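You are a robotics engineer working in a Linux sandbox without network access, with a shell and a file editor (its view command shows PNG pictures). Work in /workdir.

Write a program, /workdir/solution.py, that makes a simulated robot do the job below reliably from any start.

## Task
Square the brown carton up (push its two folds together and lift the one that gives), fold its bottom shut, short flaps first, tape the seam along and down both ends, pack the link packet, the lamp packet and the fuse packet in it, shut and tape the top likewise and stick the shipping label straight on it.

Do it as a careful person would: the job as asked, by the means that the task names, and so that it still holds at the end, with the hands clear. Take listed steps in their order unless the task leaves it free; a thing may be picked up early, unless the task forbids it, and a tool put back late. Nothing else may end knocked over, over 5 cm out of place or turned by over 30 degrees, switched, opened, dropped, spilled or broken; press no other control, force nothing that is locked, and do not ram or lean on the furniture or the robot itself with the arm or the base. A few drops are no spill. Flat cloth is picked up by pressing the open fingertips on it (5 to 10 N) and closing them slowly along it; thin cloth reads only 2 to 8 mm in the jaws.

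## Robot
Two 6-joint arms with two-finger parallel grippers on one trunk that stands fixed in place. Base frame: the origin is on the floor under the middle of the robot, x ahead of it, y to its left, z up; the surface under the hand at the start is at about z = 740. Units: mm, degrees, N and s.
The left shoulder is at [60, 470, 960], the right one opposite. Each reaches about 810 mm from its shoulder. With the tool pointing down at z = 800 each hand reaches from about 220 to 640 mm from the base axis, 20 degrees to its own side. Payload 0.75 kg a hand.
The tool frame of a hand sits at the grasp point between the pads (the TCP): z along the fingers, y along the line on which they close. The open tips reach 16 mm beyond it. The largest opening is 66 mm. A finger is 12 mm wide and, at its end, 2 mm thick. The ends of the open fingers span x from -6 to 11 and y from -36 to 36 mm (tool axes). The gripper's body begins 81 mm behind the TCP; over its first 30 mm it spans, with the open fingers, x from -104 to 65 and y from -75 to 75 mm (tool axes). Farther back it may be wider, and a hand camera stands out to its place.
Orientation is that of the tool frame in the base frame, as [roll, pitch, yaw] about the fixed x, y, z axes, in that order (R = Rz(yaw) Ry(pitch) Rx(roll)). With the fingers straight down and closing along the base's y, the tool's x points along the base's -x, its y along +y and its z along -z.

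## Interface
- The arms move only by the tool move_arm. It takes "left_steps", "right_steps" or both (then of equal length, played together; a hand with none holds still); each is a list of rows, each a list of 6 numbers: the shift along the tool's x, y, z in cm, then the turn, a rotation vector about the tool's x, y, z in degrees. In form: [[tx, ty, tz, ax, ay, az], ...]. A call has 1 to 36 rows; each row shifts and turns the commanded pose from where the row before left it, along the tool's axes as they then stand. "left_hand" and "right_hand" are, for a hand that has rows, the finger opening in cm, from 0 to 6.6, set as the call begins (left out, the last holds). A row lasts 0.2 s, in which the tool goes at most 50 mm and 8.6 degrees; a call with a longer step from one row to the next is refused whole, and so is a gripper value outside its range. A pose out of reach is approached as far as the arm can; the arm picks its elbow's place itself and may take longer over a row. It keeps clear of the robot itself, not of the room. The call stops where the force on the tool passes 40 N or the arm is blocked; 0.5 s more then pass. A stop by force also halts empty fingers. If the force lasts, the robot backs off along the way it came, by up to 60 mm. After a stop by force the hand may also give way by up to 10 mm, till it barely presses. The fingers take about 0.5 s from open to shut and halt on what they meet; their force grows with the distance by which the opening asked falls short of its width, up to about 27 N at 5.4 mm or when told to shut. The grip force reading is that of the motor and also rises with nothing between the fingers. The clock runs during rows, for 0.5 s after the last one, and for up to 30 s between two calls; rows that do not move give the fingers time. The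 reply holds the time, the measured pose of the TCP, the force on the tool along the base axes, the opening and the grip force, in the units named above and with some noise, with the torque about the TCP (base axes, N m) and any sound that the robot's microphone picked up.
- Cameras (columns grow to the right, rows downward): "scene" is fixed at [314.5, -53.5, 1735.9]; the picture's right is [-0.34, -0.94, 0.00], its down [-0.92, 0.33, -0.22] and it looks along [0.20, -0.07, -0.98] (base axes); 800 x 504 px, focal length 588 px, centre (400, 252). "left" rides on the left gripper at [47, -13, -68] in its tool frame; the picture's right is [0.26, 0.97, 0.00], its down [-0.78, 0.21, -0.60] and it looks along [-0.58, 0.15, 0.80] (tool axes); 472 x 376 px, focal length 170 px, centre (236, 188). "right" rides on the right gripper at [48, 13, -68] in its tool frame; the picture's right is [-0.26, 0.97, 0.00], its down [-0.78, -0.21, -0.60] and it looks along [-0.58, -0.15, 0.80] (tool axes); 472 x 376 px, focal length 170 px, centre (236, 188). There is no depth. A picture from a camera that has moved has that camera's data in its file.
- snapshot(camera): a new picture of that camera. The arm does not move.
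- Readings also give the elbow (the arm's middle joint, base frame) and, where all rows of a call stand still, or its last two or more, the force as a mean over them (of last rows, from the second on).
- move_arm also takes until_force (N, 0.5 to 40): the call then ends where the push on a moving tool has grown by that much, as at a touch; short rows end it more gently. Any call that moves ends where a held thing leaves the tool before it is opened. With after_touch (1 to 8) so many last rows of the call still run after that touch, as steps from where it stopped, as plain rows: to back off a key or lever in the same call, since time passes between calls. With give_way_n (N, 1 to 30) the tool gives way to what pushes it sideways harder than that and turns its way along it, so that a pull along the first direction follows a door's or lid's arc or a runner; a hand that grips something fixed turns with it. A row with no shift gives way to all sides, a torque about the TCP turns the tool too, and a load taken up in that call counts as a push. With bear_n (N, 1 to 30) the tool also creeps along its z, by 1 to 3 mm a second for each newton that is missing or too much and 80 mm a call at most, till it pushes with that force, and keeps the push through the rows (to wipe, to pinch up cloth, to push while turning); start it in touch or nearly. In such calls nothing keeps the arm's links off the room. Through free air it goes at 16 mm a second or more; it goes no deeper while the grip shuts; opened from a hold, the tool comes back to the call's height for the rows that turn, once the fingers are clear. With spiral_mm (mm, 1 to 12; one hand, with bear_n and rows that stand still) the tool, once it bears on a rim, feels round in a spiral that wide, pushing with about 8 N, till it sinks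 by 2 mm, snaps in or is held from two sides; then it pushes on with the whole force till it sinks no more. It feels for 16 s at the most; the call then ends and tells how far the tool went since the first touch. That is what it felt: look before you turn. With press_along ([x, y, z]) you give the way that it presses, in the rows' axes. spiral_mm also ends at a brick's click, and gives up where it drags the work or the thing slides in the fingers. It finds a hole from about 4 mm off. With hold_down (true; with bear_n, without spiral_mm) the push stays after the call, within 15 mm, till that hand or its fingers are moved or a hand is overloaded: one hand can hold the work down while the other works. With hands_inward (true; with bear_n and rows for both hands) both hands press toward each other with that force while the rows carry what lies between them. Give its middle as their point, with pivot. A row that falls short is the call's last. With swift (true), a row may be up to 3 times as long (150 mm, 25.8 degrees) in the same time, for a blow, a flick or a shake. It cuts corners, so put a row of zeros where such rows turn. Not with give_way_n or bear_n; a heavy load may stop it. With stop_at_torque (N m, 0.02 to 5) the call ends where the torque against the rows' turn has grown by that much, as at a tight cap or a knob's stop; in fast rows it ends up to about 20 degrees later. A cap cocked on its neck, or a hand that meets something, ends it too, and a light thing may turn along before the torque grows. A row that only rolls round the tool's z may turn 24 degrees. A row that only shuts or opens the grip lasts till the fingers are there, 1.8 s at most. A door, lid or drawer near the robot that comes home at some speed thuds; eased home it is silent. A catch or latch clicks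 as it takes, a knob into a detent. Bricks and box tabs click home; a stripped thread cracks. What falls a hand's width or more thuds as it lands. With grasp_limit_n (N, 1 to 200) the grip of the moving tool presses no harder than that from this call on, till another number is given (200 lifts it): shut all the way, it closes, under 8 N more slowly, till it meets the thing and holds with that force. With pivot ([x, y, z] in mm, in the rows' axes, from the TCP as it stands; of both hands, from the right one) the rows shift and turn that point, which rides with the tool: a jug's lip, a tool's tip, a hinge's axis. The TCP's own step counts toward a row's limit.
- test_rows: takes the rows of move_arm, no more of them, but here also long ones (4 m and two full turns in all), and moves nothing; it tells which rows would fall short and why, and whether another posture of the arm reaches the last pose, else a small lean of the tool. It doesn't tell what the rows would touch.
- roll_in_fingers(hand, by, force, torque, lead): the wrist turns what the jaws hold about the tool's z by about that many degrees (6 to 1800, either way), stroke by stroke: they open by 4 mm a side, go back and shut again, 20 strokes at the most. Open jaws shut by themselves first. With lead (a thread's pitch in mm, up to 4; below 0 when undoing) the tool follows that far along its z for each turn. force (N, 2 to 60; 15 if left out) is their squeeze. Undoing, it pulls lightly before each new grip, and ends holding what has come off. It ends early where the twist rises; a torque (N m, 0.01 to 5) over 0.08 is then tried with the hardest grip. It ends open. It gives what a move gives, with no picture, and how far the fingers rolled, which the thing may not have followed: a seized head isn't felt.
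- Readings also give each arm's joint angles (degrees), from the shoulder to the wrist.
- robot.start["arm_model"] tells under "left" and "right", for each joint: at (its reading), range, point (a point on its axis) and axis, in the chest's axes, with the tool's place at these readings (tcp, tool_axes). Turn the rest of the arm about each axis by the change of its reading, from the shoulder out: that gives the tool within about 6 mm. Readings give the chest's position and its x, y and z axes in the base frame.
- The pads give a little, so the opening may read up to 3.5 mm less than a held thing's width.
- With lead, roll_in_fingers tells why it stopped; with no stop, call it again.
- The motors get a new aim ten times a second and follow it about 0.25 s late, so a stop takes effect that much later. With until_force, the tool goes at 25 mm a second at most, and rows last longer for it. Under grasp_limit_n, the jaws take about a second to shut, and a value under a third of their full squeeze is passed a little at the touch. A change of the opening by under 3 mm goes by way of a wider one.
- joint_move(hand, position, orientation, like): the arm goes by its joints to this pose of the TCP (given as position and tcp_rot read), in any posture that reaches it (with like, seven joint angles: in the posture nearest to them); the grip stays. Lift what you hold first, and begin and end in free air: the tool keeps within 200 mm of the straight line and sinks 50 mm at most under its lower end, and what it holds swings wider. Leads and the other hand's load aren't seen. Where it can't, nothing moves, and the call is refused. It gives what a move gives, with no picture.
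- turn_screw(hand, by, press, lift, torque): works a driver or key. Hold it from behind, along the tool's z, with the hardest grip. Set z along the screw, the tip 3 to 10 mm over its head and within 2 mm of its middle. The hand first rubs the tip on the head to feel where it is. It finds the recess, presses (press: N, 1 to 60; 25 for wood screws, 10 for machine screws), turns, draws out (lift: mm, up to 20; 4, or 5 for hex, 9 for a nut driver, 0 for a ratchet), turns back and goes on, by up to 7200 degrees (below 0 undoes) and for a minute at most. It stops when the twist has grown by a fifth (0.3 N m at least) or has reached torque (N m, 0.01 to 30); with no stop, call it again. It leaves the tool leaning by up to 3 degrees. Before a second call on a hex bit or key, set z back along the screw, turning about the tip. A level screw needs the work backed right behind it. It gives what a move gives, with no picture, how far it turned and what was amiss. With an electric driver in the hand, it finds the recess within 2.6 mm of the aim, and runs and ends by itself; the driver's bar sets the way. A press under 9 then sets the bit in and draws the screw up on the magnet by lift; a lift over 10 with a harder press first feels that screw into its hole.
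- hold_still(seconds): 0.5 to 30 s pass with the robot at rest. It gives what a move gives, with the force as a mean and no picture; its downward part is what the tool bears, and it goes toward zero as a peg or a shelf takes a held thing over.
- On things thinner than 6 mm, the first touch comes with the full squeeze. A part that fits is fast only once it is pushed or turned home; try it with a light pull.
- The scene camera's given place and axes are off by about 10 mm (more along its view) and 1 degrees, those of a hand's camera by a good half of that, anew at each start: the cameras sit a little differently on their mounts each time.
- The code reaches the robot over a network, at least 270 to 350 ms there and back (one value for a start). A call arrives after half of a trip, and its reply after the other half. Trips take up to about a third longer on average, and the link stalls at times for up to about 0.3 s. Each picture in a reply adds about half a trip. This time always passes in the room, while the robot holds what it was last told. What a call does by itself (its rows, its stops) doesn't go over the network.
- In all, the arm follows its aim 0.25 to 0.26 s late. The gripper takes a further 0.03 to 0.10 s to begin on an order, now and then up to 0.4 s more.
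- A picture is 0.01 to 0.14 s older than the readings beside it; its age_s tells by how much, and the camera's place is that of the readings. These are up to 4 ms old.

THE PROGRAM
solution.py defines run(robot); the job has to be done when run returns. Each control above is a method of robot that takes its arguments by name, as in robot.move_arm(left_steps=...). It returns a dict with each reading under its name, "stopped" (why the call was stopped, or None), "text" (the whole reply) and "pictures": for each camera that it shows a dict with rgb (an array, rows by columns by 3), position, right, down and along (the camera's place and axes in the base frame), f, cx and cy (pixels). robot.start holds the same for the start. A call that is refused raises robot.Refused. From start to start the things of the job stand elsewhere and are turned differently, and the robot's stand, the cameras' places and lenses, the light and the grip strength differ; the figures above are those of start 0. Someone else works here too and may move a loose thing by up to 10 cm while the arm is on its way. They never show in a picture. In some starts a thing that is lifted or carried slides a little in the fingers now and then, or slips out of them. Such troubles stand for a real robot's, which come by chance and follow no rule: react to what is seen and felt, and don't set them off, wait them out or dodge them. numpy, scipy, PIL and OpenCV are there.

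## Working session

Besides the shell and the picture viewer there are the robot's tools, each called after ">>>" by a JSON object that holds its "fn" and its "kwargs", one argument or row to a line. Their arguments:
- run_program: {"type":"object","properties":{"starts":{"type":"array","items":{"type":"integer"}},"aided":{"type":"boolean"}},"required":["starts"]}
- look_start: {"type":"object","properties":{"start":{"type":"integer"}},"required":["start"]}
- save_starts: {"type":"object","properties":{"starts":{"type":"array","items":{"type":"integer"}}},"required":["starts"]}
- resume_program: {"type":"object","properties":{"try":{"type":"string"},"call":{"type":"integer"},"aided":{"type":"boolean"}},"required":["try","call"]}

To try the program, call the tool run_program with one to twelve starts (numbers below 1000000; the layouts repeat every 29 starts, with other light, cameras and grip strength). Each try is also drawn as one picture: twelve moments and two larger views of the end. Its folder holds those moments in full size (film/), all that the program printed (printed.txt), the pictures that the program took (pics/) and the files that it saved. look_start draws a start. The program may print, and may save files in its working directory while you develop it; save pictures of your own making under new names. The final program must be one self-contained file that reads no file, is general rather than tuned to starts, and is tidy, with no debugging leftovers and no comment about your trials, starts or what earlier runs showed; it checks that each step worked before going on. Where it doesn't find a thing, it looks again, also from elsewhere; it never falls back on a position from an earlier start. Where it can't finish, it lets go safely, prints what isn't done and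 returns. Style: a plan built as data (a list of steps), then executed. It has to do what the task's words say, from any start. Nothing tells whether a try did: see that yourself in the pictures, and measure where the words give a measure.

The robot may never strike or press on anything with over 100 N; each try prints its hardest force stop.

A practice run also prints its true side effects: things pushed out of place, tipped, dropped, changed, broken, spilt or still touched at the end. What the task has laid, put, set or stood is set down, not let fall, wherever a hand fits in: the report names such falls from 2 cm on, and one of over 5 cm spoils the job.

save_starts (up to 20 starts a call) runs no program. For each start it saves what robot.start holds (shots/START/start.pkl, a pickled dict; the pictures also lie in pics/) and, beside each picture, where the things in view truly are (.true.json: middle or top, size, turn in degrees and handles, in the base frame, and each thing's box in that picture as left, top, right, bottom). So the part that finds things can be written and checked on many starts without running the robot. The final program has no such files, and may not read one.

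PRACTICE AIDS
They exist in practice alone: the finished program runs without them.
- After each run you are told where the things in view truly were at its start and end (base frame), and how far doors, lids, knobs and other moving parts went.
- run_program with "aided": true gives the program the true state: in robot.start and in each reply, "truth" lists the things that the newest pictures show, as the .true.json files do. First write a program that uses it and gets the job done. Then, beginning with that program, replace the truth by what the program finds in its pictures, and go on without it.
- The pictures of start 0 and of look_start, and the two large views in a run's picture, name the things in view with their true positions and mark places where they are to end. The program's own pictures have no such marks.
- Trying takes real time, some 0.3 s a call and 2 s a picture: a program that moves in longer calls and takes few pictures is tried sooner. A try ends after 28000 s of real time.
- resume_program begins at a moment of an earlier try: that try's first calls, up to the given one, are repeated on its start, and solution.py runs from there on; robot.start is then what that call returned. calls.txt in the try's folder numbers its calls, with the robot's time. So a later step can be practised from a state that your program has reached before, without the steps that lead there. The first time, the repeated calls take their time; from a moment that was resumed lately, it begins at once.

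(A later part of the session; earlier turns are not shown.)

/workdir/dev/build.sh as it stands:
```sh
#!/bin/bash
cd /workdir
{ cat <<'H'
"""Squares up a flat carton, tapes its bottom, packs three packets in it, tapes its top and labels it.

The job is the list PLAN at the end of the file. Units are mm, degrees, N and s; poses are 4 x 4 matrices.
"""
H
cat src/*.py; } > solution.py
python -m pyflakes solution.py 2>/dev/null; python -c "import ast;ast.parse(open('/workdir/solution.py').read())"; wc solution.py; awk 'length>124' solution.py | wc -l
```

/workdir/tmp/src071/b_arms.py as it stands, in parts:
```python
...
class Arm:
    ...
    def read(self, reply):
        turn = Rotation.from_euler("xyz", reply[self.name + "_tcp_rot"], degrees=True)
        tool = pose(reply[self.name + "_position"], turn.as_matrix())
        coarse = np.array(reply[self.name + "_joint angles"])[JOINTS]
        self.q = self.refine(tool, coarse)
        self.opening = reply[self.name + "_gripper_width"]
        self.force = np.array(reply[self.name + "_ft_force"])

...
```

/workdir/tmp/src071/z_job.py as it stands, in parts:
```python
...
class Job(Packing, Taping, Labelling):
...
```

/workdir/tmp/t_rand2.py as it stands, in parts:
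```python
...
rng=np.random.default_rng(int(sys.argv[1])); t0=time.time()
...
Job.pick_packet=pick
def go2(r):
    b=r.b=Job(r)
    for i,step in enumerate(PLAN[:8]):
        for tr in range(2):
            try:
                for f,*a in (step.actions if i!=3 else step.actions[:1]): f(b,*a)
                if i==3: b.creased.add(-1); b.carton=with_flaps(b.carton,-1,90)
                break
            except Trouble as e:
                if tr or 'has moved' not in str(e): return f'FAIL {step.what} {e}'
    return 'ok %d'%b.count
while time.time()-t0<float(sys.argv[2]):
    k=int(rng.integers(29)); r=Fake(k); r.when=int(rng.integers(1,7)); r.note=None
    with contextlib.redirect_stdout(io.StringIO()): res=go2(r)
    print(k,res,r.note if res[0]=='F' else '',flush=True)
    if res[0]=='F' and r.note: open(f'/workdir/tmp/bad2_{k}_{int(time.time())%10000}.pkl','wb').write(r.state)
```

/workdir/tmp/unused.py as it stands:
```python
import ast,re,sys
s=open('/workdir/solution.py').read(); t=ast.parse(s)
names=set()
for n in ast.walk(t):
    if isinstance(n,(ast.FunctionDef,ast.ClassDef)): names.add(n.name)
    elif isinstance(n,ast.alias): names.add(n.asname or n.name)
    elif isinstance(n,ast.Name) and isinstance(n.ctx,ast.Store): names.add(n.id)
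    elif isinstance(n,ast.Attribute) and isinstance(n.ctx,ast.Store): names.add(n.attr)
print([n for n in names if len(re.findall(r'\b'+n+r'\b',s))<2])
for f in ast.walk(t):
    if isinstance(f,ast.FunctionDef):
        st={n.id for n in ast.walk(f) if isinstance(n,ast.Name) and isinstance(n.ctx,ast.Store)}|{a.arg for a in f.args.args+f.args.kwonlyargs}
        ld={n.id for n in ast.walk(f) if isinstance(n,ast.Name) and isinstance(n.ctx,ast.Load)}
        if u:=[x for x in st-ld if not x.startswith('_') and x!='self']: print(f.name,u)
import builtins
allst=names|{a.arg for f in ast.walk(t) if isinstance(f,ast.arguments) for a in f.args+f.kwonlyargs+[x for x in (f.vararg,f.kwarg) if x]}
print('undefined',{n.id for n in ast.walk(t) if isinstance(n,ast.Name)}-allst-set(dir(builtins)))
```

```bash
cd /workdir; sed -e 's/k=int(rng.integers(29))/k=int(rng.choice(eval(sys.argv[3])))/' -e 's/rng.integers(1,7)/rng.integers(1,5)/' -e 's/bad2_/bad3_/' tmp/t_rand2.py > tmp/t_rand3.py; python - <<'E'
s=open('/workdir/tmp/t_rand3.py').read()
s=s.replace("def go2(r):","""_sp=Job.set_packet
def sp(b,n,h,p): _sp(b,n,h,p); b.places[n]=b.places[n]+rng.normal(0,1,3)*(2,2,1)
Job.set_packet=sp
def go2(r):""").replace("print(k,res,","print(k,round(time.time()-t0),res,")
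open('/workdir/tmp/t_rand3.py','w').write(s)
E
(timeout 330 python tmp/t_rand3.py 11 280 "[28,28,28,5]" > tmp/d1.txt 2>&1 & (ODD="b.places.update(link=np.array([395,235,-91.]))" timeout 80 python dev/dry.py 8 28; timeout 280 python tmp/t_rand3.py 12 240 "[12,3,0,11,13,25,14,15,18,19,20,21,26]") > tmp/d2.txt 2>&1; wait); cat tmp/d1.txt tmp/d2.txt | cut -c1-330
```

```text
28 39 ok 9 
5 59 ok 9 
28 93 ok 9 
28 126 ok 9 
5 156 ok 13 
28 189 ok 9 
28 222 ok 9 
28 254 ok 9 
28 284 ok 9 
28 [302 275]   lamp r 38 [324, 135, 0]   link l 0 [347, 243, 90]   fuse l 20 [651, 242, 270]   link l 20 [404, 225, 180]   lamp l 0 [324, 225, 0]   fuse l 24 [396, 215, 180] ok 227 calls 578 s cpu 49
15 10 ok 8 
11 21 ok 7 
20 27 ok 7 
20 33 ok 6 
18 38 ok 6 
3 71 ok 9 
12 79 ok 8 
21 84 ok 7 
12 92 ok 7 
13 102 ok 7 
21 107 ok 7 
14 114 ok 7 
21 119 ok 7 
21 123 ok 6 
20 130 ok 7 
20 136 ok 8 
21 141 ok 7 
3 176 ok 9 
20 181 FAIL pack the link packet there is no way to move the packets aside (4, 'link', {'label': [619.0, 44.0, 1.0], 'fuse': [490.0, 179.0, 39.0], 'link': [671.0, 193.0, 180.0], 'lamp': [376.0, 212.0, 88.0]}, array([355.,  -5., -90.,  90.]), [])
26 188 ok 8 
13 197 ok 7 
26 203 ok 7 
21 208 ok 7 
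15 216 ok 8 
21 221 ok 7 
19 226 ok 7 
15 229 FAIL lay the packets aside there is no way to move the packets aside (3, 'lamp', {'label': [631.0, 81.0, 15.0], 'lamp': [678.0, -92.0, -93.0], 'link': [476.0, 192.0, 0.0], 'fuse': [378.0, 208.0, 90.0]}, array([ 408., -278.,  -75.,    0.]), [])
12 236 ok 7 
12 244 ok 8 
```

```bash
cd /workdir; dev/build.sh; python tmp/unused.py; awk 'length>120' solution.py | wc -l; awk 'length>122' solution.py; diff tmp/solution_071.py solution.py
```

```text
  2481  15089 123414 solution.py
0
[]
undefined {'error'}
6
            name: [self.bear(spin(-Y * side * a) @ X, -side * np.interp(a, (0, 20, 50, 90), (0, 9, 9, 6))) for a in angles]
1631c1631,1632
<         If there is no room aside, the row there is closed up or, failing that, a packet is laid beyond the carton.
---
>         If there is no room aside, the row there is closed up, a packet is laid beyond the carton or,
>         failing all that, one is laid anew so that another finds room.
1638a1640,1645
>         def making_way(name, place, others):
>             rests = {other: self.things("carton", name, other) + parts_of(name, place)
>                      for other in names if levels[other] == 1 and other != name}
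>             return self.is_aside(name, place, others) and any(
>                 next(self.free_places(other, rest, self.is_aside, 0), None) is not None for other, rest in rests.items())
> 
1647a1655
>             yield from ((name, making_way, 0, 0) for name in names if not levels[name])
```

>>> {"fn": "run_program", "kwargs": {
  "starts": [260,243,244,245,246,247,248,249,250,251,252,253]
}}

```text
start 260: the program ran to its end; ended at 1146 s after 569 calls; force stops 0; side effects: none; picture: runs/072_start260/film.png
truly, at the start (base frame, mm): brown carton middle [440.0, -186.0, 742.0], turned -73.0 degrees; link packet middle [378.0, 151.0, 757.0], turned -91.0 degrees; brown carton inside top [400.0, -198.0, 813.0], turned -73.0 degrees; lamp packet middle [538.0, 14.0, 759.0], turned -32.0 degrees; fuse packet middle [422.0, -12.0, 755.0], turned 89.0 degrees; shipping label middle [500.0, 157.0, 815.0], turned -69.0 degrees; label feeder middle [531.0, 168.0, 777.0], turned -69.0 degrees; brown carton left wall middle [431.0, -157.0, 748.0], turned to 2.0 degrees (shut 90.0, open 0.0); brown carton left bottom flap middle [355.0, -181.0, 748.0], turned to 0.0 degrees (shut 90.0, open 0.0); brown carton left top flap middle [508.0, -133.0, 748.0], turned to 0.0 degrees (shut 90.0, open 0.0); brown carton front bottom flap middle [360.0, -210.0, 742.0], turned to 0.0 degrees (shut 90.0, open 0.0); brown carton front top flap middle [520.0, -161.0, 742.0], turned to 0.0 degrees (shut 90.0, open 0.0); brown carton back bottom flap middle [401.0, -344.0, 751.0], turned to 0.0 degrees (shut 90.0, open 0.0); brown carton back wall middle [481.0, -319.0, 751.0], turned to 178.0 degrees (shut 90.0, open 0.0); brown carton back top flap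 middle [562.0, -295.0, 751.0], turned to 0.0 degrees (shut 90.0, open 0.0)
truly, at the end (base frame, mm): brown carton middle [462.0, -167.0, 790.0], turned -91.0 degrees; shipping label middle [354.0, -166.0, 840.0], turned -180.0 degrees; red tape gun middle [512.0, -512.0, 769.0], turned 17.0 degrees; brown carton right wall middle [389.0, -269.0, 790.0], turned to 89.0 degrees (shut 90.0, open 0.0); brown carton right top flap middle [389.0, -234.0, 834.0], turned to 89.9 degrees (shut 90.0, open 0.0); label feeder middle [530.0, 168.0, 777.0], turned -70.0 degrees; brown carton back top flap middle [354.0, -168.0, 838.0], turned to 90.2 degrees (shut 90.0, open 0.0); brown carton front top flap middle [426.0, -167.0, 838.0], turned to 90.2 degrees (shut 90.0, open 0.0)
truly, parts that move: brown carton left wall turns from 90 (shut) to 0 (open) degrees: 2 at the start, 2 to 135 on the way, 89 at the end; brown carton left bottom flap turns from 90 (shut) to 0 (open) degrees: 0 at the start, 0 to 115.6 on the way, 89.7 at the end; brown carton left top flap turns from 90 (shut) to 0 (open) degrees: 0 at the start, 0 to 111.8 on the way, 89.9 at the end; brown carton front bottom flap turns from 90 (shut) to 0 (open) degrees: 0 at the start, 0 to 90.4 on the way, 90 at the end; brown carton front top flap turns from 90 (shut) to 0 (open) degrees: 0 at the start, -1.5 to 90.4 on the way, 90.2 at the end; brown carton back bottom flap turns from 90 (shut) to 0 (open) degrees: 0 at the start, 0 to 90.4 on the way, 90 at the end; brown carton back wall turns from 90 (shut) to 0 (open) degrees: 178 at the start, 45 to 178 on the way, 91 at the end; brown carton back top flap turns from 90 (shut) to 0 (open) degrees: 0 at the start, -1.7 to 90.4 on the way, 90.2 at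 the end
The carton is packed, taped and labelled.

start 243: the program ran to its end; ended at 1101 s after 601 calls; force stops 0; side effects: none; picture: runs/072_start243/film.png
truly, at the start (base frame, mm): brown carton middle [542.0, -241.0, 742.0], turned -84.0 degrees; link packet middle [449.0, -50.0, 757.0], turned -179.0 degrees; brown carton inside top [500.0, -246.0, 813.0], turned -84.0 degrees; lamp packet middle [504.0, 99.0, 759.0], turned 174.0 degrees; fuse packet middle [393.0, 161.0, 755.0], turned 45.0 degrees; shipping label middle [640.0, 76.0, 815.0], turned -72.0 degrees; brown carton back bottom flap middle [474.0, -390.0, 751.0], turned to 0.0 degrees (shut 90.0, open 0.0); brown carton front bottom flap middle [458.0, -251.0, 742.0], turned to 0.0 degrees (shut 90.0, open 0.0); brown carton left bottom flap middle [459.0, -220.0, 748.0], turned to 0.0 degrees (shut 90.0, open 0.0); brown carton back wall middle [557.0, -380.0, 751.0], turned to 178.0 degrees (shut 90.0, open 0.0); brown carton left wall middle [538.0, -211.0, 748.0], turned to 2.0 degrees (shut 90.0, open 0.0); brown carton back top flap middle [641.0, -371.0, 751.0], turned to 0.0 degrees (shut 90.0, open 0.0); brown carton left top flap middle [618.0, -202.0, 748.0], turned to 0.0 degrees (shut 90.0, open 0.0); brown carton front top flap middle [625.0, -232.0, 742.0], turned to 0.0 degrees (shut 90.0, open 0.0); red tape gun middle [511.0, -556.0, 769.0], turned -3.0 degrees; label feeder middle [672.0, 87.0, 777.0], turned -72.0 degrees
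truly, at the end (base frame, mm): brown carton middle [463.0, -157.0, 790.0], turned -81.0 degrees; shipping label middle [358.0, -173.0, 840.0], turned -170.0 degrees; red tape gun middle [514.0, -556.0, 769.0], turned -3.0 degrees; brown carton right wall middle [409.0, -270.0, 790.0], turned to 89.1 degrees (shut 90.0, open 0.0); brown carton right top flap middle [403.0, -235.0, 834.0], turned to 89.8 degrees (shut 90.0, open 0.0); brown carton back top flap middle [357.0, -176.0, 838.0], turned to 90.1 degrees (shut 90.0, open 0.0); brown carton back wall middle [322.0, -182.0, 790.0], turned to 90.9 degrees (shut 90.0, open 0.0); brown carton front top flap middle [428.0, -163.0, 838.0], turned to 90.1 degrees (shut 90.0, open 0.0)
truly, parts that move: brown carton back bottom flap turns from 90 (shut) to 0 (open) degrees: 0 at the start, 0 to 90.4 on the way, 90 at the end; brown carton front bottom flap turns from 90 (shut) to 0 (open) degrees: 0 at the start, -0.8 to 90.3 on the way, 90 at the end; brown carton left bottom flap turns from 90 (shut) to 0 (open) degrees: 0 at the start, 0 to 108.4 on the way, 89.7 at the end; brown carton back wall turns from 90 (shut) to 0 (open) degrees: 178 at the start, 45 to 178 on the way, 90.9 at the end; brown carton left wall turns from 90 (shut) to 0 (open) degrees: 2 at the start, 2 to 135 on the way, 89.1 at the end; brown carton back top flap turns from 90 (shut) to 0 (open) degrees: 0 at the start, -0.4 to 90.4 on the way, 90.1 at the end; brown carton left top flap turns from 90 (shut) to 0 (open) degrees: 0 at the start, 0 to 113.5 on the way, 89.8 at the end; brown carton front top flap turns from 90 (shut) to 0 (open) degrees: 0 at the start, -1.4 to 90.4 on the way, 90.1 at the end
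The carton is packed, taped and labelled.

start 244: the program ran to its end; ended at 1287 s after 703 calls; force stops 0; side effects: none; picture: runs/072_start244/film.png
truly, at the start (base frame, mm): brown carton middle [351.0, -216.0, 742.0], turned -61.0 degrees; link packet middle [391.0, 0.0, 757.0], turned 98.0 degrees; brown carton inside top [314.0, -236.0, 813.0], turned -61.0 degrees; lamp packet middle [465.0, 164.0, 759.0], turned -20.0 degrees; fuse packet middle [261.0, 149.0, 755.0], turned 144.0 degrees; shipping label middle [521.0, 20.0, 815.0], turned -101.0 degrees; brown carton left wall middle [337.0, -189.0, 748.0], turned to 2.0 degrees (shut 90.0, open 0.0); label feeder middle [553.0, 13.0, 777.0], turned -101.0 degrees; brown carton left bottom flap middle [267.0, -228.0, 748.0], turned to 0.0 degrees (shut 90.0, open 0.0); brown carton left top flap middle [407.0, -151.0, 748.0], turned to 0.0 degrees (shut 90.0, open 0.0); brown carton front bottom flap middle [278.0, -256.0, 742.0], turned to 0.0 degrees (shut 90.0, open 0.0); brown carton front top flap middle [425.0, -175.0, 742.0], turned to 0.0 degrees (shut 90.0, open 0.0); brown carton back wall middle [419.0, -338.0, 751.0], turned to 178.0 degrees (shut 90.0, open 0.0); brown carton back bottom flap middle [345.0, -379.0, 751.0], turned to 0.0 degrees (shut 90.0, open 0.0); brown carton back top flap middle [492.0, -298.0, 751.0], turned to 0.0 degrees (shut 90.0, open 0.0); red tape gun middle [399.0, -548.0, 769.0], turned 20.0 degrees
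truly, at the end (base frame, mm): brown carton middle [437.0, -176.0, 790.0], turned -93.0 degrees; shipping label middle [332.0, -170.0, 840.0], turned 176.0 degrees; red tape gun middle [402.0, -547.0, 769.0], turned 20.0 degrees; brown carton right wall middle [359.0, -275.0, 790.0], turned to 88.1 degrees (shut 90.0, open 0.0); brown carton right top flap middle [360.0, -239.0, 834.0], turned to 89.9 degrees (shut 90.0, open 0.0); brown carton back top flap middle [329.0, -173.0, 838.0], turned to 90.2 degrees (shut 90.0, open 0.0); brown carton front top flap middle [402.0, -173.0, 838.0], turned to 90.1 degrees (shut 90.0, open 0.0)
truly, parts that move: brown carton left wall turns from 90 (shut) to 0 (open) degrees: 2 at the start, 2 to 135 on the way, 88.1 at the end; brown carton left bottom flap turns from 90 (shut) to 0 (open) degrees: 0 at the start, 0 to 114.8 on the way, 89.7 at the end; brown carton left top flap turns from 90 (shut) to 0 (open) degrees: 0 at the start, 0 to 110.9 on the way, 89.9 at the end; brown carton front bottom flap turns from 90 (shut) to 0 (open) degrees: 0 at the start, 0 to 90.4 on the way, 89.9 at the end; brown carton front top flap turns from 90 (shut) to 0 (open) degrees: 0 at the start, -1.4 to 90.4 on the way, 90.1 at the end; brown carton back wall turns from 90 (shut) to 0 (open) degrees: 178 at the start, 45 to 178 on the way, 91.9 at the end; brown carton back bottom flap turns from 90 (shut) to 0 (open) degrees: 0 at the start, 0 to 90.4 on the way, 89.9 at the end; brown carton back top flap turns from 90 (shut) to 0 (open) degrees: 0 at the start, 0 to 90.4 on the way, 90.2 at the end
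Trying to lay the packets aside: there is no way to move the packets aside.
Trying to square the carton up: the folds do not give.
The carton is packed, taped and labelled.

start 245: the program ran to its end; ended at 1013 s after 557 calls; force stops 0; side effects: none; picture: runs/072_start245/film.png
truly, at the start (base frame, mm): brown carton middle [422.0, -209.0, 742.0], turned -98.0 degrees; link packet middle [394.0, -19.0, 757.0], turned 65.0 degrees; brown carton inside top [381.0, -203.0, 813.0], turned -98.0 degrees; lamp packet middle [386.0, 150.0, 759.0], turned 14.0 degrees; fuse packet middle [273.0, 158.0, 755.0], turned -139.0 degrees; shipping label middle [530.0, 16.0, 815.0], turned -90.0 degrees; brown carton left bottom flap middle [347.0, -168.0, 748.0], turned to 0.0 degrees (shut 90.0, open 0.0); brown carton front bottom flap middle [339.0, -198.0, 742.0], turned to 0.0 degrees (shut 90.0, open 0.0); brown carton left wall middle [427.0, -179.0, 748.0], turned to 2.0 degrees (shut 90.0, open 0.0); brown carton back bottom flap middle [320.0, -336.0, 751.0], turned to 0.0 degrees (shut 90.0, open 0.0); brown carton back wall middle [403.0, -348.0, 751.0], turned to 178.0 degrees (shut 90.0, open 0.0); label feeder middle [563.0, 16.0, 777.0], turned -90.0 degrees; brown carton left top flap middle [506.0, -190.0, 748.0], turned to 0.0 degrees (shut 90.0, open 0.0); brown carton front top flap middle [506.0, -220.0, 742.0], turned to 0.0 degrees (shut 90.0, open 0.0); brown carton back top flap middle [486.0, -359.0, 751.0], turned to 0.0 degrees (shut 90.0, open 0.0); carton leaflet middle [720.0, -293.0, 873.0], turned -86.0 degrees
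truly, at the end (base frame, mm): brown carton middle [438.0, -178.0, 790.0], turned -92.0 degrees; shipping label middle [331.0, -174.0, 840.0], turned 177.0 degrees; red tape gun middle [430.0, -567.0, 769.0], turned 15.0 degrees; brown carton right wall middle [362.0, -278.0, 790.0], turned to 88.7 degrees (shut 90.0, open 0.0); brown carton right top flap middle [363.0, -242.0, 834.0], turned to 89.9 degrees (shut 90.0, open 0.0); brown carton back top flap middle [330.0, -176.0, 838.0], turned to 90.2 degrees (shut 90.0, open 0.0); brown carton front top flap middle [402.0, -176.0, 838.0], turned to 90.1 degrees (shut 90.0, open 0.0); brown carton back wall middle [294.0, -175.0, 790.0], turned to 91.3 degrees (shut 90.0, open 0.0)
truly, parts that move: brown carton left bottom flap turns from 90 (shut) to 0 (open) degrees: 0 at the start, 0 to 108.4 on the way, 89.7 at the end; brown carton front bottom flap turns from 90 (shut) to 0 (open) degrees: 0 at the start, 0 to 90.3 on the way, 90 at the end; brown carton left wall turns from 90 (shut) to 0 (open) degrees: 2 at the start, 2 to 135 on the way, 88.7 at the end; brown carton back bottom flap turns from 90 (shut) to 0 (open) degrees: 0 at the start, 0 to 90.4 on the way, 90 at the end; brown carton back wall turns from 90 (shut) to 0 (open) degrees: 178 at the start, 45 to 178 on the way, 91.3 at the end; brown carton left top flap turns from 90 (shut) to 0 (open) degrees: 0 at the start, 0 to 110.3 on the way, 89.9 at the end; brown carton front top flap turns from 90 (shut) to 0 (open) degrees: 0 at the start, -1.3 to 90.3 on the way, 90.1 at the end; brown carton back top flap turns from 90 (shut) to 0 (open) degrees: 0 at the start, -0.3 to 90.3 on the way, 90.2 at the end
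Trying to lay the packets aside: the lamp packet is not in the fingers.
The carton is packed, taped and labelled.

start 246: the program ran to its end; ended at 1057 s after 542 calls; force stops 0; side effects: none; picture: runs/072_start246/film.png
truly, at the start (base frame, mm): brown carton middle [470.0, -190.0, 742.0], turned -90.0 degrees; link packet middle [347.0, 15.0, 757.0], turned -4.0 degrees; brown carton inside top [428.0, -190.0, 813.0], turned -90.0 degrees; lamp packet middle [449.0, 82.0, 759.0], turned 128.0 degrees; fuse packet middle [462.0, 171.0, 755.0], turned 82.0 degrees; shipping label middle [623.0, 40.0, 815.0], turned -90.0 degrees; brown carton left bottom flap middle [390.0, -160.0, 748.0], turned to 0.0 degrees (shut 90.0, open 0.0); brown carton front bottom flap middle [386.0, -190.0, 742.0], turned to 0.0 degrees (shut 90.0, open 0.0); brown carton back bottom flap middle [386.0, -330.0, 751.0], turned to 0.0 degrees (shut 90.0, open 0.0); brown carton left wall middle [470.0, -160.0, 748.0], turned to 2.0 degrees (shut 90.0, open 0.0); brown carton back wall middle [470.0, -330.0, 751.0], turned to 178.0 degrees (shut 90.0, open 0.0); brown carton left top flap middle [550.0, -160.0, 748.0], turned to 0.0 degrees (shut 90.0, open 0.0); brown carton front top flap middle [554.0, -190.0, 742.0], turned to 0.0 degrees (shut 90.0, open 0.0); brown carton back top flap middle [554.0, -330.0, 751.0], turned to 0.0 degrees (shut 90.0, open 0.0); label feeder middle [656.0, 40.0, 777.0], turned -90.0 degrees
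truly, at the end (base frame, mm): brown carton middle [462.0, -173.0, 790.0], turned -92.0 degrees; shipping label middle [356.0, -168.0, 840.0], turned 178.0 degrees; red tape gun middle [515.0, -555.0, 769.0], turned 12.0 degrees; brown carton right wall middle [388.0, -273.0, 790.0], turned to 89.4 degrees (shut 90.0, open 0.0); brown carton right top flap middle [388.0, -238.0, 834.0], turned to 89.9 degrees (shut 90.0, open 0.0); brown carton back top flap middle [354.0, -171.0, 838.0], turned to 90.2 degrees (shut 90.0, open 0.0); brown carton front top flap middle [427.0, -172.0, 838.0], turned to 90.1 degrees (shut 90.0, open 0.0)
truly, parts that move: brown carton left bottom flap turns from 90 (shut) to 0 (open) degrees: 0 at the start, 0 to 105.4 on the way, 89.7 at the end; brown carton front bottom flap turns from 90 (shut) to 0 (open) degrees: 0 at the start, -0.5 to 90.4 on the way, 90 at the end; brown carton back bottom flap turns from 90 (shut) to 0 (open) degrees: 0 at the start, 0 to 90.3 on the way, 89.7 at the end; brown carton left wall turns from 90 (shut) to 0 (open) degrees: 2 at the start, 2 to 135 on the way, 89.4 at the end; brown carton back wall turns from 90 (shut) to 0 (open) degrees: 178 at the start, 45 to 178 on the way, 90.6 at the end; brown carton left top flap turns from 90 (shut) to 0 (open) degrees: 0 at the start, 0 to 113.9 on the way, 89.9 at the end; brown carton front top flap turns from 90 (shut) to 0 (open) degrees: 0 at the start, -1.1 to 90.3 on the way, 90.1 at the end; brown carton back top flap turns from 90 (shut) to 0 (open) degrees: 0 at the start, -0.5 to 90.4 on the way, 90.2 at the end
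The carton is packed, taped and labelled.

start 247: the program ran to its end; ended at 955 s after 496 calls; force stops 1, the hardest at 53 N; side effects: none; picture: runs/072_start247/film.png
truly, at the start (base frame, mm): brown carton middle [392.0, -207.0, 742.0], turned -74.0 degrees; link packet middle [426.0, -25.0, 757.0], turned 54.0 degrees; brown carton inside top [351.0, -218.0, 813.0], turned -74.0 degrees; lamp packet middle [626.0, -52.0, 759.0], turned -93.0 degrees; fuse packet middle [375.0, 95.0, 755.0], turned -180.0 degrees; shipping label middle [631.0, 86.0, 815.0], turned -74.0 degrees; brown carton back wall middle [429.0, -342.0, 751.0], turned to 178.0 degrees (shut 90.0, open 0.0); brown carton back bottom flap middle [348.0, -364.0, 751.0], turned to 0.0 degrees (shut 90.0, open 0.0); brown carton back top flap middle [510.0, -319.0, 751.0], turned to 0.0 degrees (shut 90.0, open 0.0); brown carton left wall middle [384.0, -178.0, 748.0], turned to 2.0 degrees (shut 90.0, open 0.0); brown carton front bottom flap middle [311.0, -230.0, 742.0], turned to 0.0 degrees (shut 90.0, open 0.0); brown carton left bottom flap middle [307.0, -199.0, 748.0], turned to 0.0 degrees (shut 90.0, open 0.0); brown carton front top flap middle [472.0, -185.0, 742.0], turned to 0.0 degrees (shut 90.0, open 0.0); brown carton left top flap middle [461.0, -157.0, 748.0], turned to 0.0 degrees (shut 90.0, open 0.0); red tape gun middle [526.0, -519.0, 769.0], turned 14.0 degrees; carton leaflet middle [817.0, -258.0, 873.0], turned -91.0 degrees
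truly, at the end (base frame, mm): brown carton middle [269.0, -30.0, 859.0], turned -131.0 degrees; link packet middle [475.0, 194.0, 757.0], turned 0.0 degrees; brown carton inside top [323.0, -78.0, 901.0], turned -131.0 degrees; lamp packet middle [571.0, 211.0, 759.0], turned 90.0 degrees; fuse packet middle [382.0, 213.0, 755.0], turned -90.0 degrees; shipping label middle [631.0, 86.0, 815.0], turned -74.0 degrees; brown carton left wall middle [390.0, -1.0, 859.0], turned to 89.4 degrees (shut 90.0, open 0.0); brown carton left bottom flap middle [366.0, -28.0, 903.0], turned to 89.8 degrees (shut 90.0, open 0.0); red tape gun middle [413.0, -189.0, 769.0], turned -121.0 degrees; brown carton right wall middle [256.0, -155.0, 859.0], turned to 89.4 degrees (shut 90.0, open 0.0); brown carton right bottom flap middle [280.0, -128.0, 903.0], turned to 89.8 degrees (shut 90.0, open 0.0)
truly, parts that move: brown carton back wall turns from 90 (shut) to 0 (open) degrees: 178 at the start, 45 to 178 on the way, 90.6 at the end; brown carton back bottom flap turns from 90 (shut) to 0 (open) degrees: 0 at the start, 0 to 90.4 on the way, 89.6 at the end; brown carton back top flap turns from 90 (shut) to 0 (open) degrees: 0 at the start, -5.8 to 1.5 on the way, -0.8 at the end; brown carton left wall turns from 90 (shut) to 0 (open) degrees: 2 at the start, 2 to 135 on the way, 89.4 at the end; brown carton front bottom flap turns from 90 (shut) to 0 (open) degrees: 0 at the start, 0 to 90.4 on the way, 90.1 at the end; brown carton left bottom flap turns from 90 (shut) to 0 (open) degrees: 0 at the start, 0 to 110.8 on the way, 89.8 at the end; brown carton front top flap turns from 90 (shut) to 0 (open) degrees: 0 at the start, -1.9 to 1.4 on the way, 0.4 at the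 end; brown carton left top flap turns from 90 (shut) to 0 (open) degrees: 0 at the start, 0 to 0 on the way, 0 at the end
Trying to lay the packets aside: the lamp packet is not in the fingers.
Trying to shut and tape its bottom: the flaps have come open.
Trying to shut and tape its bottom: a move was stopped: stopped in row 3 (right hand): the force on the tool passed its limit at 53 N (the readings are from after the stop); the commanded pose is now the measured one.
Trying to shut and tape its bottom: the right wrist would have to flip.
Trying to shut and tape its bottom: the right wrist would have to flip.
Trying to shut and tape its bottom: the right wrist would have to flip.
Not done: shut and tape its bottom; turn it over; pack the link packet; pack the lamp packet; pack the fuse packet; shut and tape its top; lay the label on; press the label on and see that it is straight; see that the tape gun lies where it was; bring the hands clear.

start 248: the program ran to its end; ended at 1018 s after 541 calls; force stops 0; side effects: none; picture: runs/072_start248/film.png
truly, at the start (base frame, mm): brown carton middle [385.0, -182.0, 742.0], turned -65.0 degrees; link packet middle [371.0, 178.0, 757.0], turned -98.0 degrees; brown carton inside top [347.0, -200.0, 813.0], turned -65.0 degrees; lamp packet middle [502.0, 49.0, 759.0], turned 17.0 degrees; fuse packet middle [379.0, 86.0, 755.0], turned 55.0 degrees; shipping label middle [591.0, 106.0, 815.0], turned -87.0 degrees; brown carton back wall middle [445.0, -308.0, 751.0], turned to 178.0 degrees (shut 90.0, open 0.0); brown carton back bottom flap middle [369.0, -344.0, 751.0], turned to 0.0 degrees (shut 90.0, open 0.0); brown carton back top flap middle [521.0, -273.0, 751.0], turned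 to 0.0 degrees (shut 90.0, open 0.0); brown carton front bottom flap middle [309.0, -218.0, 742.0], turned to 0.0 degrees (shut 90.0, open 0.0); brown carton left wall middle [372.0, -155.0, 748.0], turned to 2.0 degrees (shut 90.0, open 0.0); brown carton left bottom flap middle [300.0, -189.0, 748.0], turned to 0.0 degrees (shut 90.0, open 0.0); brown carton front top flap middle [461.0, -146.0, 742.0], turned to 0.0 degrees (shut 90.0, open 0.0); brown carton left top flap middle [444.0, -121.0, 748.0], turned to 0.0 degrees (shut 90.0, open 0.0); red tape gun middle [506.0, -528.0, 769.0], turned -6.0 degrees; label feeder middle [624.0, 108.0, 777.0], turned -87.0 degrees
truly, at the end (base frame, mm): brown carton middle [439.0, -175.0, 790.0], turned -94.0 degrees; shipping label middle [332.0, -168.0, 840.0], turned 175.0 degrees; red tape gun middle [507.0, -528.0, 769.0], turned -6.0 degrees; brown carton right wall middle [360.0, -274.0, 790.0], turned to 88.0 degrees (shut 90.0, open 0.0); brown carton right top flap middle [361.0, -238.0, 834.0], turned to 89.9 degrees (shut 90.0, open 0.0); brown carton back top flap middle [331.0, -172.0, 838.0], turned to 90.2 degrees (shut 90.0, open 0.0); brown carton front top flap middle [404.0, -173.0, 838.0], turned to 90.1 degrees (shut 90.0, open 0.0)
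truly, parts that move: brown carton back wall turns from 90 (shut) to 0 (open) degrees: 178 at the start, 45 to 178 on the way, 92 at the end; brown carton back bottom flap turns from 90 (shut) to 0 (open) degrees: 0 at the start, -0.4 to 90.3 on the way, 90 at the end; brown carton back top flap turns from 90 (shut) to 0 (open) degrees: 0 at the start, 0 to 90.3 on the way, 90.2 at the end; brown carton front bottom flap turns from 90 (shut) to 0 (open) degrees: 0 at the start, 0 to 90.4 on the way, 90 at the end; brown carton left wall turns from 90 (shut) to 0 (open) degrees: 2 at the start, 2 to 135 on the way, 88 at the end; brown carton left bottom flap turns from 90 (shut) to 0 (open) degrees: 0 at the start, 0 to 112.4 on the way, 89.7 at the end; brown carton front top flap turns from 90 (shut) to 0 (open) degrees: 0 at the start, -1.6 to 90.3 on the way, 90.1 at the end; brown carton left top flap turns from 90 (shut) to 0 (open) degrees: 0 at the start, 0 to 107.5 on the way, 89.9 at the end
The carton is packed, taped and labelled.

start 249: the program ran to its end; ended at 1051 s after 565 calls; force stops 0; side effects: none; picture: runs/072_start249/film.png
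truly, at the start (base frame, mm): link packet middle [397.0, -30.0, 757.0], turned -91.0 degrees; brown carton inside top [388.0, -232.0, 813.0], turned -79.0 degrees; lamp packet middle [450.0, 132.0, 759.0], turned 19.0 degrees; fuse packet middle [327.0, 136.0, 755.0], turned -6.0 degrees; shipping label middle [564.0, 44.0, 815.0], turned -93.0 degrees; brown carton left wall middle [423.0, -194.0, 748.0], turned to 2.0 degrees (shut 90.0, open 0.0); brown carton left bottom flap middle [345.0, -209.0, 748.0], turned to 0.0 degrees (shut 90.0, open 0.0); brown carton front bottom flap middle [347.0, -240.0, 742.0], turned to 0.0 degrees (shut 90.0, open 0.0); brown carton back wall middle [455.0, -361.0, 751.0], turned to 178.0 degrees (shut 90.0, open 0.0); brown carton back bottom flap middle [373.0, -377.0, 751.0], turned to 0.0 degrees (shut 90.0, open 0.0); brown carton left top flap middle [502.0, -179.0, 748.0], turned to 0.0 degrees (shut 90.0, open 0.0); brown carton front top flap middle [511.0, -208.0, 742.0], turned to 0.0 degrees (shut 90.0, open 0.0); brown carton back top flap middle [538.0, -346.0, 751.0], turned to 0.0 degrees (shut 90.0, open 0.0); red tape gun middle [499.0, -575.0, 769.0], turned 22.0 degrees; carton leaflet middle [782.0, -273.0, 873.0], turned -90.0 degrees; label feeder middle [597.0, 42.0, 777.0], turned -93.0 degrees
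truly, at the end (base frame, mm): brown carton middle [449.0, -181.0, 790.0], turned -95.0 degrees; shipping label middle [341.0, -172.0, 840.0], turned 175.0 degrees; red tape gun middle [505.0, -567.0, 769.0], turned 24.0 degrees; brown carton right wall middle [368.0, -278.0, 790.0], turned to 88.0 degrees (shut 90.0, open 0.0); brown carton right top flap middle [370.0, -242.0, 834.0], turned to 89.9 degrees (shut 90.0, open 0.0); brown carton back top flap middle [341.0, -175.0, 838.0], turned to 90.2 degrees (shut 90.0, open 0.0); brown carton front top flap middle [414.0, -177.0, 838.0], turned to 90.1 degrees (shut 90.0, open 0.0)
truly, parts that move: brown carton left wall turns from 90 (shut) to 0 (open) degrees: 2 at the start, 2 to 135 on the way, 88 at the end; brown carton left bottom flap turns from 90 (shut) to 0 (open) degrees: 0 at the start, 0 to 115.6 on the way, 89.7 at the end; brown carton front bottom flap turns from 90 (shut) to 0 (open) degrees: 0 at the start, -0.1 to 90.3 on the way, 90 at the end; brown carton back wall turns from 90 (shut) to 0 (open) degrees: 178 at the start, 45 to 178 on the way, 92 at the end; brown carton back bottom flap turns from 90 (shut) to 0 (open) degrees: 0 at the start, 0 to 90.3 on the way, 90 at the end; brown carton left top flap turns from 90 (shut) to 0 (open) degrees: 0 at the start, 0 to 114.6 on the way, 89.8 at the end; brown carton front top flap turns from 90 (shut) to 0 (open) degrees: 0 at the start, -1.6 to 90.3 on the way, 90.1 at the end; brown carton back top flap turns from 90 (shut) to 0 (open) degrees: 0 at the start, -0.6 to 90.4 on the way, 90.2 at the end
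The carton is packed, taped and labelled.

start 250: the program ran to its end; ended at 996 s after 525 calls; force stops 0; side effects: none; picture: runs/072_start250/film.png
truly, at the start (base frame, mm): brown carton middle [441.0, -103.0, 742.0], turned -82.0 degrees; link packet middle [463.0, 92.0, 757.0], turned -78.0 degrees; brown carton inside top [399.0, -109.0, 813.0], turned -82.0 degrees; lamp packet middle [501.0, 210.0, 759.0], turned -105.0 degrees; fuse packet middle [377.0, 301.0, 755.0], turned 89.0 degrees; shipping label middle [663.0, 144.0, 815.0], turned -87.0 degrees; brown carton left bottom flap middle [357.0, -84.0, 748.0], turned to 0.0 degrees (shut 90.0, open 0.0); brown carton front bottom flap middle [357.0, -114.0, 742.0], turned to 0.0 degrees (shut 90.0, open 0.0); brown carton left wall middle [437.0, -73.0, 748.0], turned to 2.0 degrees (shut 90.0, open 0.0); brown carton back bottom flap middle [376.0, -253.0, 751.0], turned to 0.0 degrees (shut 90.0, open 0.0); brown carton left top flap middle [516.0, -63.0, 748.0], turned to 0.0 degrees (shut 90.0, open 0.0); brown carton back wall middle [459.0, -242.0, 751.0], turned to 178.0 degrees (shut 90.0, open 0.0); label feeder middle [696.0, 146.0, 777.0], turned -87.0 degrees; brown carton front top flap middle [524.0, -92.0, 742.0], turned to 0.0 degrees (shut 90.0, open 0.0); brown carton back top flap middle [542.0, -231.0, 751.0], turned to 0.0 degrees (shut 90.0, open 0.0)
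truly, at the end (base frame, mm): brown carton middle [461.0, -177.0, 790.0], turned -95.0 degrees; shipping label middle [355.0, -169.0, 840.0], turned 175.0 degrees; brown carton right wall middle [380.0, -275.0, 790.0], turned to 88.1 degrees (shut 90.0, open 0.0); brown carton right top flap middle [382.0, -239.0, 834.0], turned to 89.9 degrees (shut 90.0, open 0.0); red tape gun middle [590.0, -493.0, 769.0], turned -5.0 degrees; brown carton back top flap middle [353.0, -172.0, 838.0], turned to 90.2 degrees (shut 90.0, open 0.0); brown carton front top flap middle [425.0, -174.0, 838.0], turned to 90.1 degrees (shut 90.0, open 0.0)
truly, parts that move: brown carton left bottom flap turns from 90 (shut) to 0 (open) degrees: 0 at the start, 0 to 109.9 on the way, 89.7 at the end; brown carton front bottom flap turns from 90 (shut) to 0 (open) degrees: 0 at the start, 0 to 90.4 on the way, 89.9 at the end; brown carton left wall turns from 90 (shut) to 0 (open) degrees: 2 at the start, 2 to 135 on the way, 88.1 at the end; brown carton back bottom flap turns from 90 (shut) to 0 (open) degrees: 0 at the start, 0 to 90.3 on the way, 90 at the end; brown carton left top flap turns from 90 (shut) to 0 (open) degrees: 0 at the start, 0 to 109.8 on the way, 89.9 at the end; brown carton back wall turns from 90 (shut) to 0 (open) degrees: 178 at the start, 45 to 178 on the way, 91.9 at the end; brown carton front top flap turns from 90 (shut) to 0 (open) degrees: 0 at the start, -1.4 to 90.3 on the way, 90.1 at the end; brown carton back top flap turns from 90 (shut) to 0 (open) degrees: 0 at the start, -0.7 to 90.4 on the way, 90.2 at the end
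The carton is packed, taped and labelled.

start 251: the program ran to its end; ended at 624 s after 341 calls; force stops 0; side effects: ks gun on the floor; picture: runs/072_start251/film.png
truly, at the start (base frame, mm): link packet middle [476.0, 112.0, 757.0], turned -10.0 degrees; brown carton inside top [464.0, -153.0, 813.0], turned -77.0 degrees; lamp packet middle [388.0, 168.0, 759.0], turned -162.0 degrees; fuse packet middle [352.0, 30.0, 755.0], turned 7.0 degrees; shipping label middle [616.0, 117.0, 815.0], turned -60.0 degrees; brown carton left bottom flap middle [421.0, -132.0, 748.0], turned to 0.0 degrees (shut 90.0, open 0.0); brown carton front bottom flap middle [424.0, -162.0, 742.0], turned to 0.0 degrees (shut 90.0, open 0.0); brown carton back bottom flap middle [454.0, -298.0, 751.0], turned to 0.0 degrees (shut 90.0, open 0.0); brown carton left wall middle [499.0, -114.0, 748.0], turned to 2.0 degrees (shut 90.0, open 0.0); brown carton back wall middle [536.0, -280.0, 751.0], turned to 178.0 degrees (shut 90.0, open 0.0); brown carton left top flap middle [577.0, -97.0, 748.0], turned to 0.0 degrees (shut 90.0, open 0.0); brown carton front top flap middle [587.0, -125.0, 742.0], turned to 0.0 degrees (shut 90.0, open 0.0); brown carton back top flap middle [618.0, -262.0, 751.0], turned to 0.0 degrees (shut 90.0, open 0.0); label feeder middle [644.0, 134.0, 777.0], turned -60.0 degrees; red tape gun middle [545.0, -518.0, 769.0], turned 8.0 degrees; carton leaflet middle [788.0, -185.0, 873.0], turned -88.0 degrees
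truly, at the end (base frame, mm): brown carton middle [320.0, -171.0, 859.0], turned -93.0 degrees; link packet middle [460.0, 238.0, 757.0], turned 0.0 degrees; brown carton inside top [391.0, -175.0, 901.0], turned -93.0 degrees; lamp packet middle [356.0, 237.0, 759.0], turned 180.0 degrees; fuse packet middle [532.0, 238.0, 755.0], turned 0.0 degrees; shipping label middle [616.0, 117.0, 815.0], turned -60.0 degrees; brown carton right wall middle [386.0, -277.0, 859.0], turned to 89.3 degrees (shut 90.0, open 0.0); brown carton right bottom flap middle [388.0, -242.0, 903.0], turned to 90.0 degrees (shut 90.0, open 0.0); brown carton right top flap middle [386.0, -277.0, 779.0], turned to 0.0 degrees (shut 90.0, open 0.0); brown carton front bottom flap middle [355.0, -173.0, 907.0], turned to 90.3 degrees (shut 90.0, open 0.0); brown carton back bottom flap middle [427.0, -178.0, 907.0], turned to 90.0 degrees (shut 90.0, open 0.0); brown carton back wall middle [463.0, -180.0, 859.0], turned to 90.7 degrees (shut 90.0, open 0.0)
truly, parts that move: brown carton left bottom flap turns from 90 (shut) to 0 (open) degrees: 0 at the start, 0 to 106.9 on the way, 90 at the end; brown carton front bottom flap turns from 90 (shut) to 0 (open) degrees: 0 at the start, 0 to 90.4 on the way, 90.3 at the end; brown carton back bottom flap turns from 90 (shut) to 0 (open) degrees: 0 at the start, 0 to 90.3 on the way, 90 at the end; brown carton left wall turns from 90 (shut) to 0 (open) degrees: 2 at the start, 2 to 135 on the way, 89.3 at the end; brown carton back wall turns from 90 (shut) to 0 (open) degrees: 178 at the start, 45 to 178 on the way, 90.7 at the end; brown carton left top flap turns from 90 (shut) to 0 (open) degrees: 0 at the start, 0 to 0 on the way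, 0 at the end; brown carton front top flap turns from 90 (shut) to 0 (open) degrees: 0 at the start, -0.8 to 3.4 on the way, 2 at the end; brown carton back top flap turns from 90 (shut) to 0 (open) degrees: 0 at the start, -0.5 to 2.2 on the way, 0.2 at the end
Trying to shut and tape its bottom: tape is missing on the right end.
Trying to shut and tape its bottom: a move was stopped: right hand out of reach, approached as far as the arm can: row 2 (row 2: the arm would meet the robot's body; short by 15.0 mm and 0.0 degrees).
Trying to shut and tape its bottom: cannot find the gun.
Trying to shut and tape its bottom: cannot find the gun.
Trying to shut and tape its bottom: cannot find the gun.
Not done: shut and tape its bottom; turn it over; pack the link packet; pack the lamp packet; pack the fuse packet; shut and tape its top; lay the label on; press the label on and see that it is straight; see that the tape gun lies where it was; bring the hands clear.

start 252: the program ran to its end; ended at 1062 s after 561 calls; force stops 0; side effects: none; picture: runs/072_start252/film.png
truly, at the start (base frame, mm): link packet middle [342.0, 84.0, 757.0], turned -176.0 degrees; brown carton inside top [475.0, -189.0, 813.0], turned -99.0 degrees; lamp packet middle [484.0, 6.0, 759.0], turned -21.0 degrees; fuse packet middle [495.0, 175.0, 755.0], turned -140.0 degrees; shipping label middle [623.0, 40.0, 815.0], turned -90.0 degrees; brown carton left bottom flap middle [443.0, -153.0, 748.0], turned to 0.0 degrees (shut 90.0, open 0.0); brown carton front bottom flap middle [434.0, -182.0, 742.0], turned to 0.0 degrees (shut 90.0, open 0.0); brown carton back bottom flap middle [412.0, -320.0, 751.0], turned to 0.0 degrees (shut 90.0, open 0.0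); brown carton left wall middle [522.0, -166.0, 748.0], turned to 2.0 degrees (shut 90.0, open 0.0); label feeder middle [656.0, 40.0, 777.0], turned -90.0 degrees; brown carton back wall middle [494.0, -334.0, 751.0], turned to 178.0 degrees (shut 90.0, open 0.0); brown carton left top flap middle [601.0, -179.0, 748.0], turned to 0.0 degrees (shut 90.0, open 0.0); brown carton front top flap middle [600.0, -209.0, 742.0], turned to 0.0 degrees (shut 90.0, open 0.0); brown carton back top flap middle [577.0, -347.0, 751.0], turned to 0.0 degrees (shut 90.0, open 0.0)
truly, at the end (base frame, mm): brown carton middle [462.0, -182.0, 790.0], turned -95.0 degrees; shipping label middle [356.0, -171.0, 840.0], turned 175.0 degrees; red tape gun middle [514.0, -555.0, 769.0], turned 10.0 degrees; brown carton right wall middle [381.0, -280.0, 790.0], turned to 88.1 degrees (shut 90.0, open 0.0); brown carton right top flap middle [383.0, -244.0, 834.0], turned to 89.9 degrees (shut 90.0, open 0.0); brown carton back top flap middle [354.0, -177.0, 838.0], turned to 90.2 degrees (shut 90.0, open 0.0); brown carton front top flap middle [426.0, -179.0, 838.0], turned to 90.1 degrees (shut 90.0, open 0.0)
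truly, parts that move: brown carton left bottom flap turns from 90 (shut) to 0 (open) degrees: 0 at the start, 0 to 108.2 on the way, 89.7 at the end; brown carton front bottom flap turns from 90 (shut) to 0 (open) degrees: 0 at the start, -0.7 to 90.4 on the way, 90 at the end; brown carton back bottom flap turns from 90 (shut) to 0 (open) degrees: 0 at the start, 0 to 90.3 on the way, 90 at the end; brown carton left wall turns from 90 (shut) to 0 (open) degrees: 2 at the start, 2 to 135 on the way, 88.1 at the end; brown carton back wall turns from 90 (shut) to 0 (open) degrees: 178 at the start, 45 to 178 on the way, 91.9 at the end; brown carton left top flap turns from 90 (shut) to 0 (open) degrees: 0 at the start, 0 to 109.6 on the way, 89.9 at the end; brown carton front top flap turns from 90 (shut) to 0 (open) degrees: 0 at the start, -1.8 to 90.3 on the way, 90.1 at the end; brown carton back top flap turns from 90 (shut) to 0 (open) degrees: 0 at the start, 0 to 90.4 on the way, 90.2 at the end
The carton is packed, taped and labelled.

start 253: the program ran to its end; ended at 1072 s after 552 calls; force stops 0; side effects: none; picture: runs/072_start253/film.png
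truly, at the start (base frame, mm): brown carton middle [433.0, -138.0, 742.0], turned -51.0 degrees; link packet middle [396.0, 85.0, 757.0], turned 96.0 degrees; brown carton inside top [400.0, -164.0, 813.0], turned -51.0 degrees; lamp packet middle [525.0, 172.0, 759.0], turned -30.0 degrees; fuse packet middle [518.0, 48.0, 755.0], turned -107.0 degrees; shipping label middle [641.0, 190.0, 815.0], turned -70.0 degrees; brown carton left bottom flap middle [352.0, -165.0, 748.0], turned to 0.0 degrees (shut 90.0, open 0.0); brown carton front bottom flap middle [368.0, -191.0, 742.0], turned to 0.0 degrees (shut 90.0, open 0.0); brown carton left top flap middle [475.0, -64.0, 748.0], turned to 0.0 degrees (shut 90.0, open 0.0); brown carton left wall middle [414.0, -114.0, 748.0], turned to 2.0 degrees (shut 90.0, open 0.0); brown carton back bottom flap middle [457.0, -299.0, 751.0], turned to 0.0 degrees (shut 90.0, open 0.0); brown carton front top flap middle [498.0, -84.0, 742.0], turned to 0.0 degrees (shut 90.0, open 0.0); brown carton back wall middle [521.0, -246.0, 751.0], turned to 178.0 degrees (shut 90.0, open 0.0); label feeder middle [672.0, 201.0, 777.0], turned -70.0 degrees; brown carton back top flap middle [586.0, -193.0, 751.0], turned to 0.0 degrees (shut 90.0, open 0.0); red tape gun middle [547.0, -443.0, 769.0], turned 14.0 degrees
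truly, at the end (base frame, mm): brown carton middle [463.0, -170.0, 790.0], turned -91.0 degrees; shipping label middle [357.0, -166.0, 840.0], turned 178.0 degrees; red tape gun middle [544.0, -440.0, 769.0], turned 16.0 degrees; brown carton right wall middle [390.0, -270.0, 790.0], turned to 90.1 degrees (shut 90.0, open 0.0); brown carton right top flap middle [391.0, -234.0, 834.0], turned to 89.9 degrees (shut 90.0, open 0.0); brown carton back top flap middle [355.0, -167.0, 838.0], turned to 90.2 degrees (shut 90.0, open 0.0); brown carton front top flap middle [428.0, -169.0, 838.0], turned to 90.1 degrees (shut 90.0, open 0.0)
truly, parts that move: brown carton left bottom flap turns from 90 (shut) to 0 (open) degrees: 0 at the start, 0 to 115.7 on the way, 89.7 at the end; brown carton front bottom flap turns from 90 (shut) to 0 (open) degrees: 0 at the start, 0 to 90.3 on the way, 90 at the end; brown carton left top flap turns from 90 (shut) to 0 (open) degrees: 0 at the start, 0 to 111.7 on the way, 89.9 at the end; brown carton left wall turns from 90 (shut) to 0 (open) degrees: 2 at the start, 2 to 135 on the way, 90.1 at the end; brown carton back bottom flap turns from 90 (shut) to 0 (open) degrees: 0 at the start, 0 to 90.3 on the way, 90 at the end; brown carton front top flap turns from 90 (shut) to 0 (open) degrees: 0 at the start, -1.4 to 90.3 on the way, 90.1 at the end; brown carton back wall turns from 90 (shut) to 0 (open) degrees: 178 at the start, 45 to 178 on the way, 89.9 at the end; brown carton back top flap turns from 90 (shut) to 0 (open) degrees: 0 at the start, -0.4 to 90.4 on the way, 90.2 at the end
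The carton is packed, taped and labelled.
```

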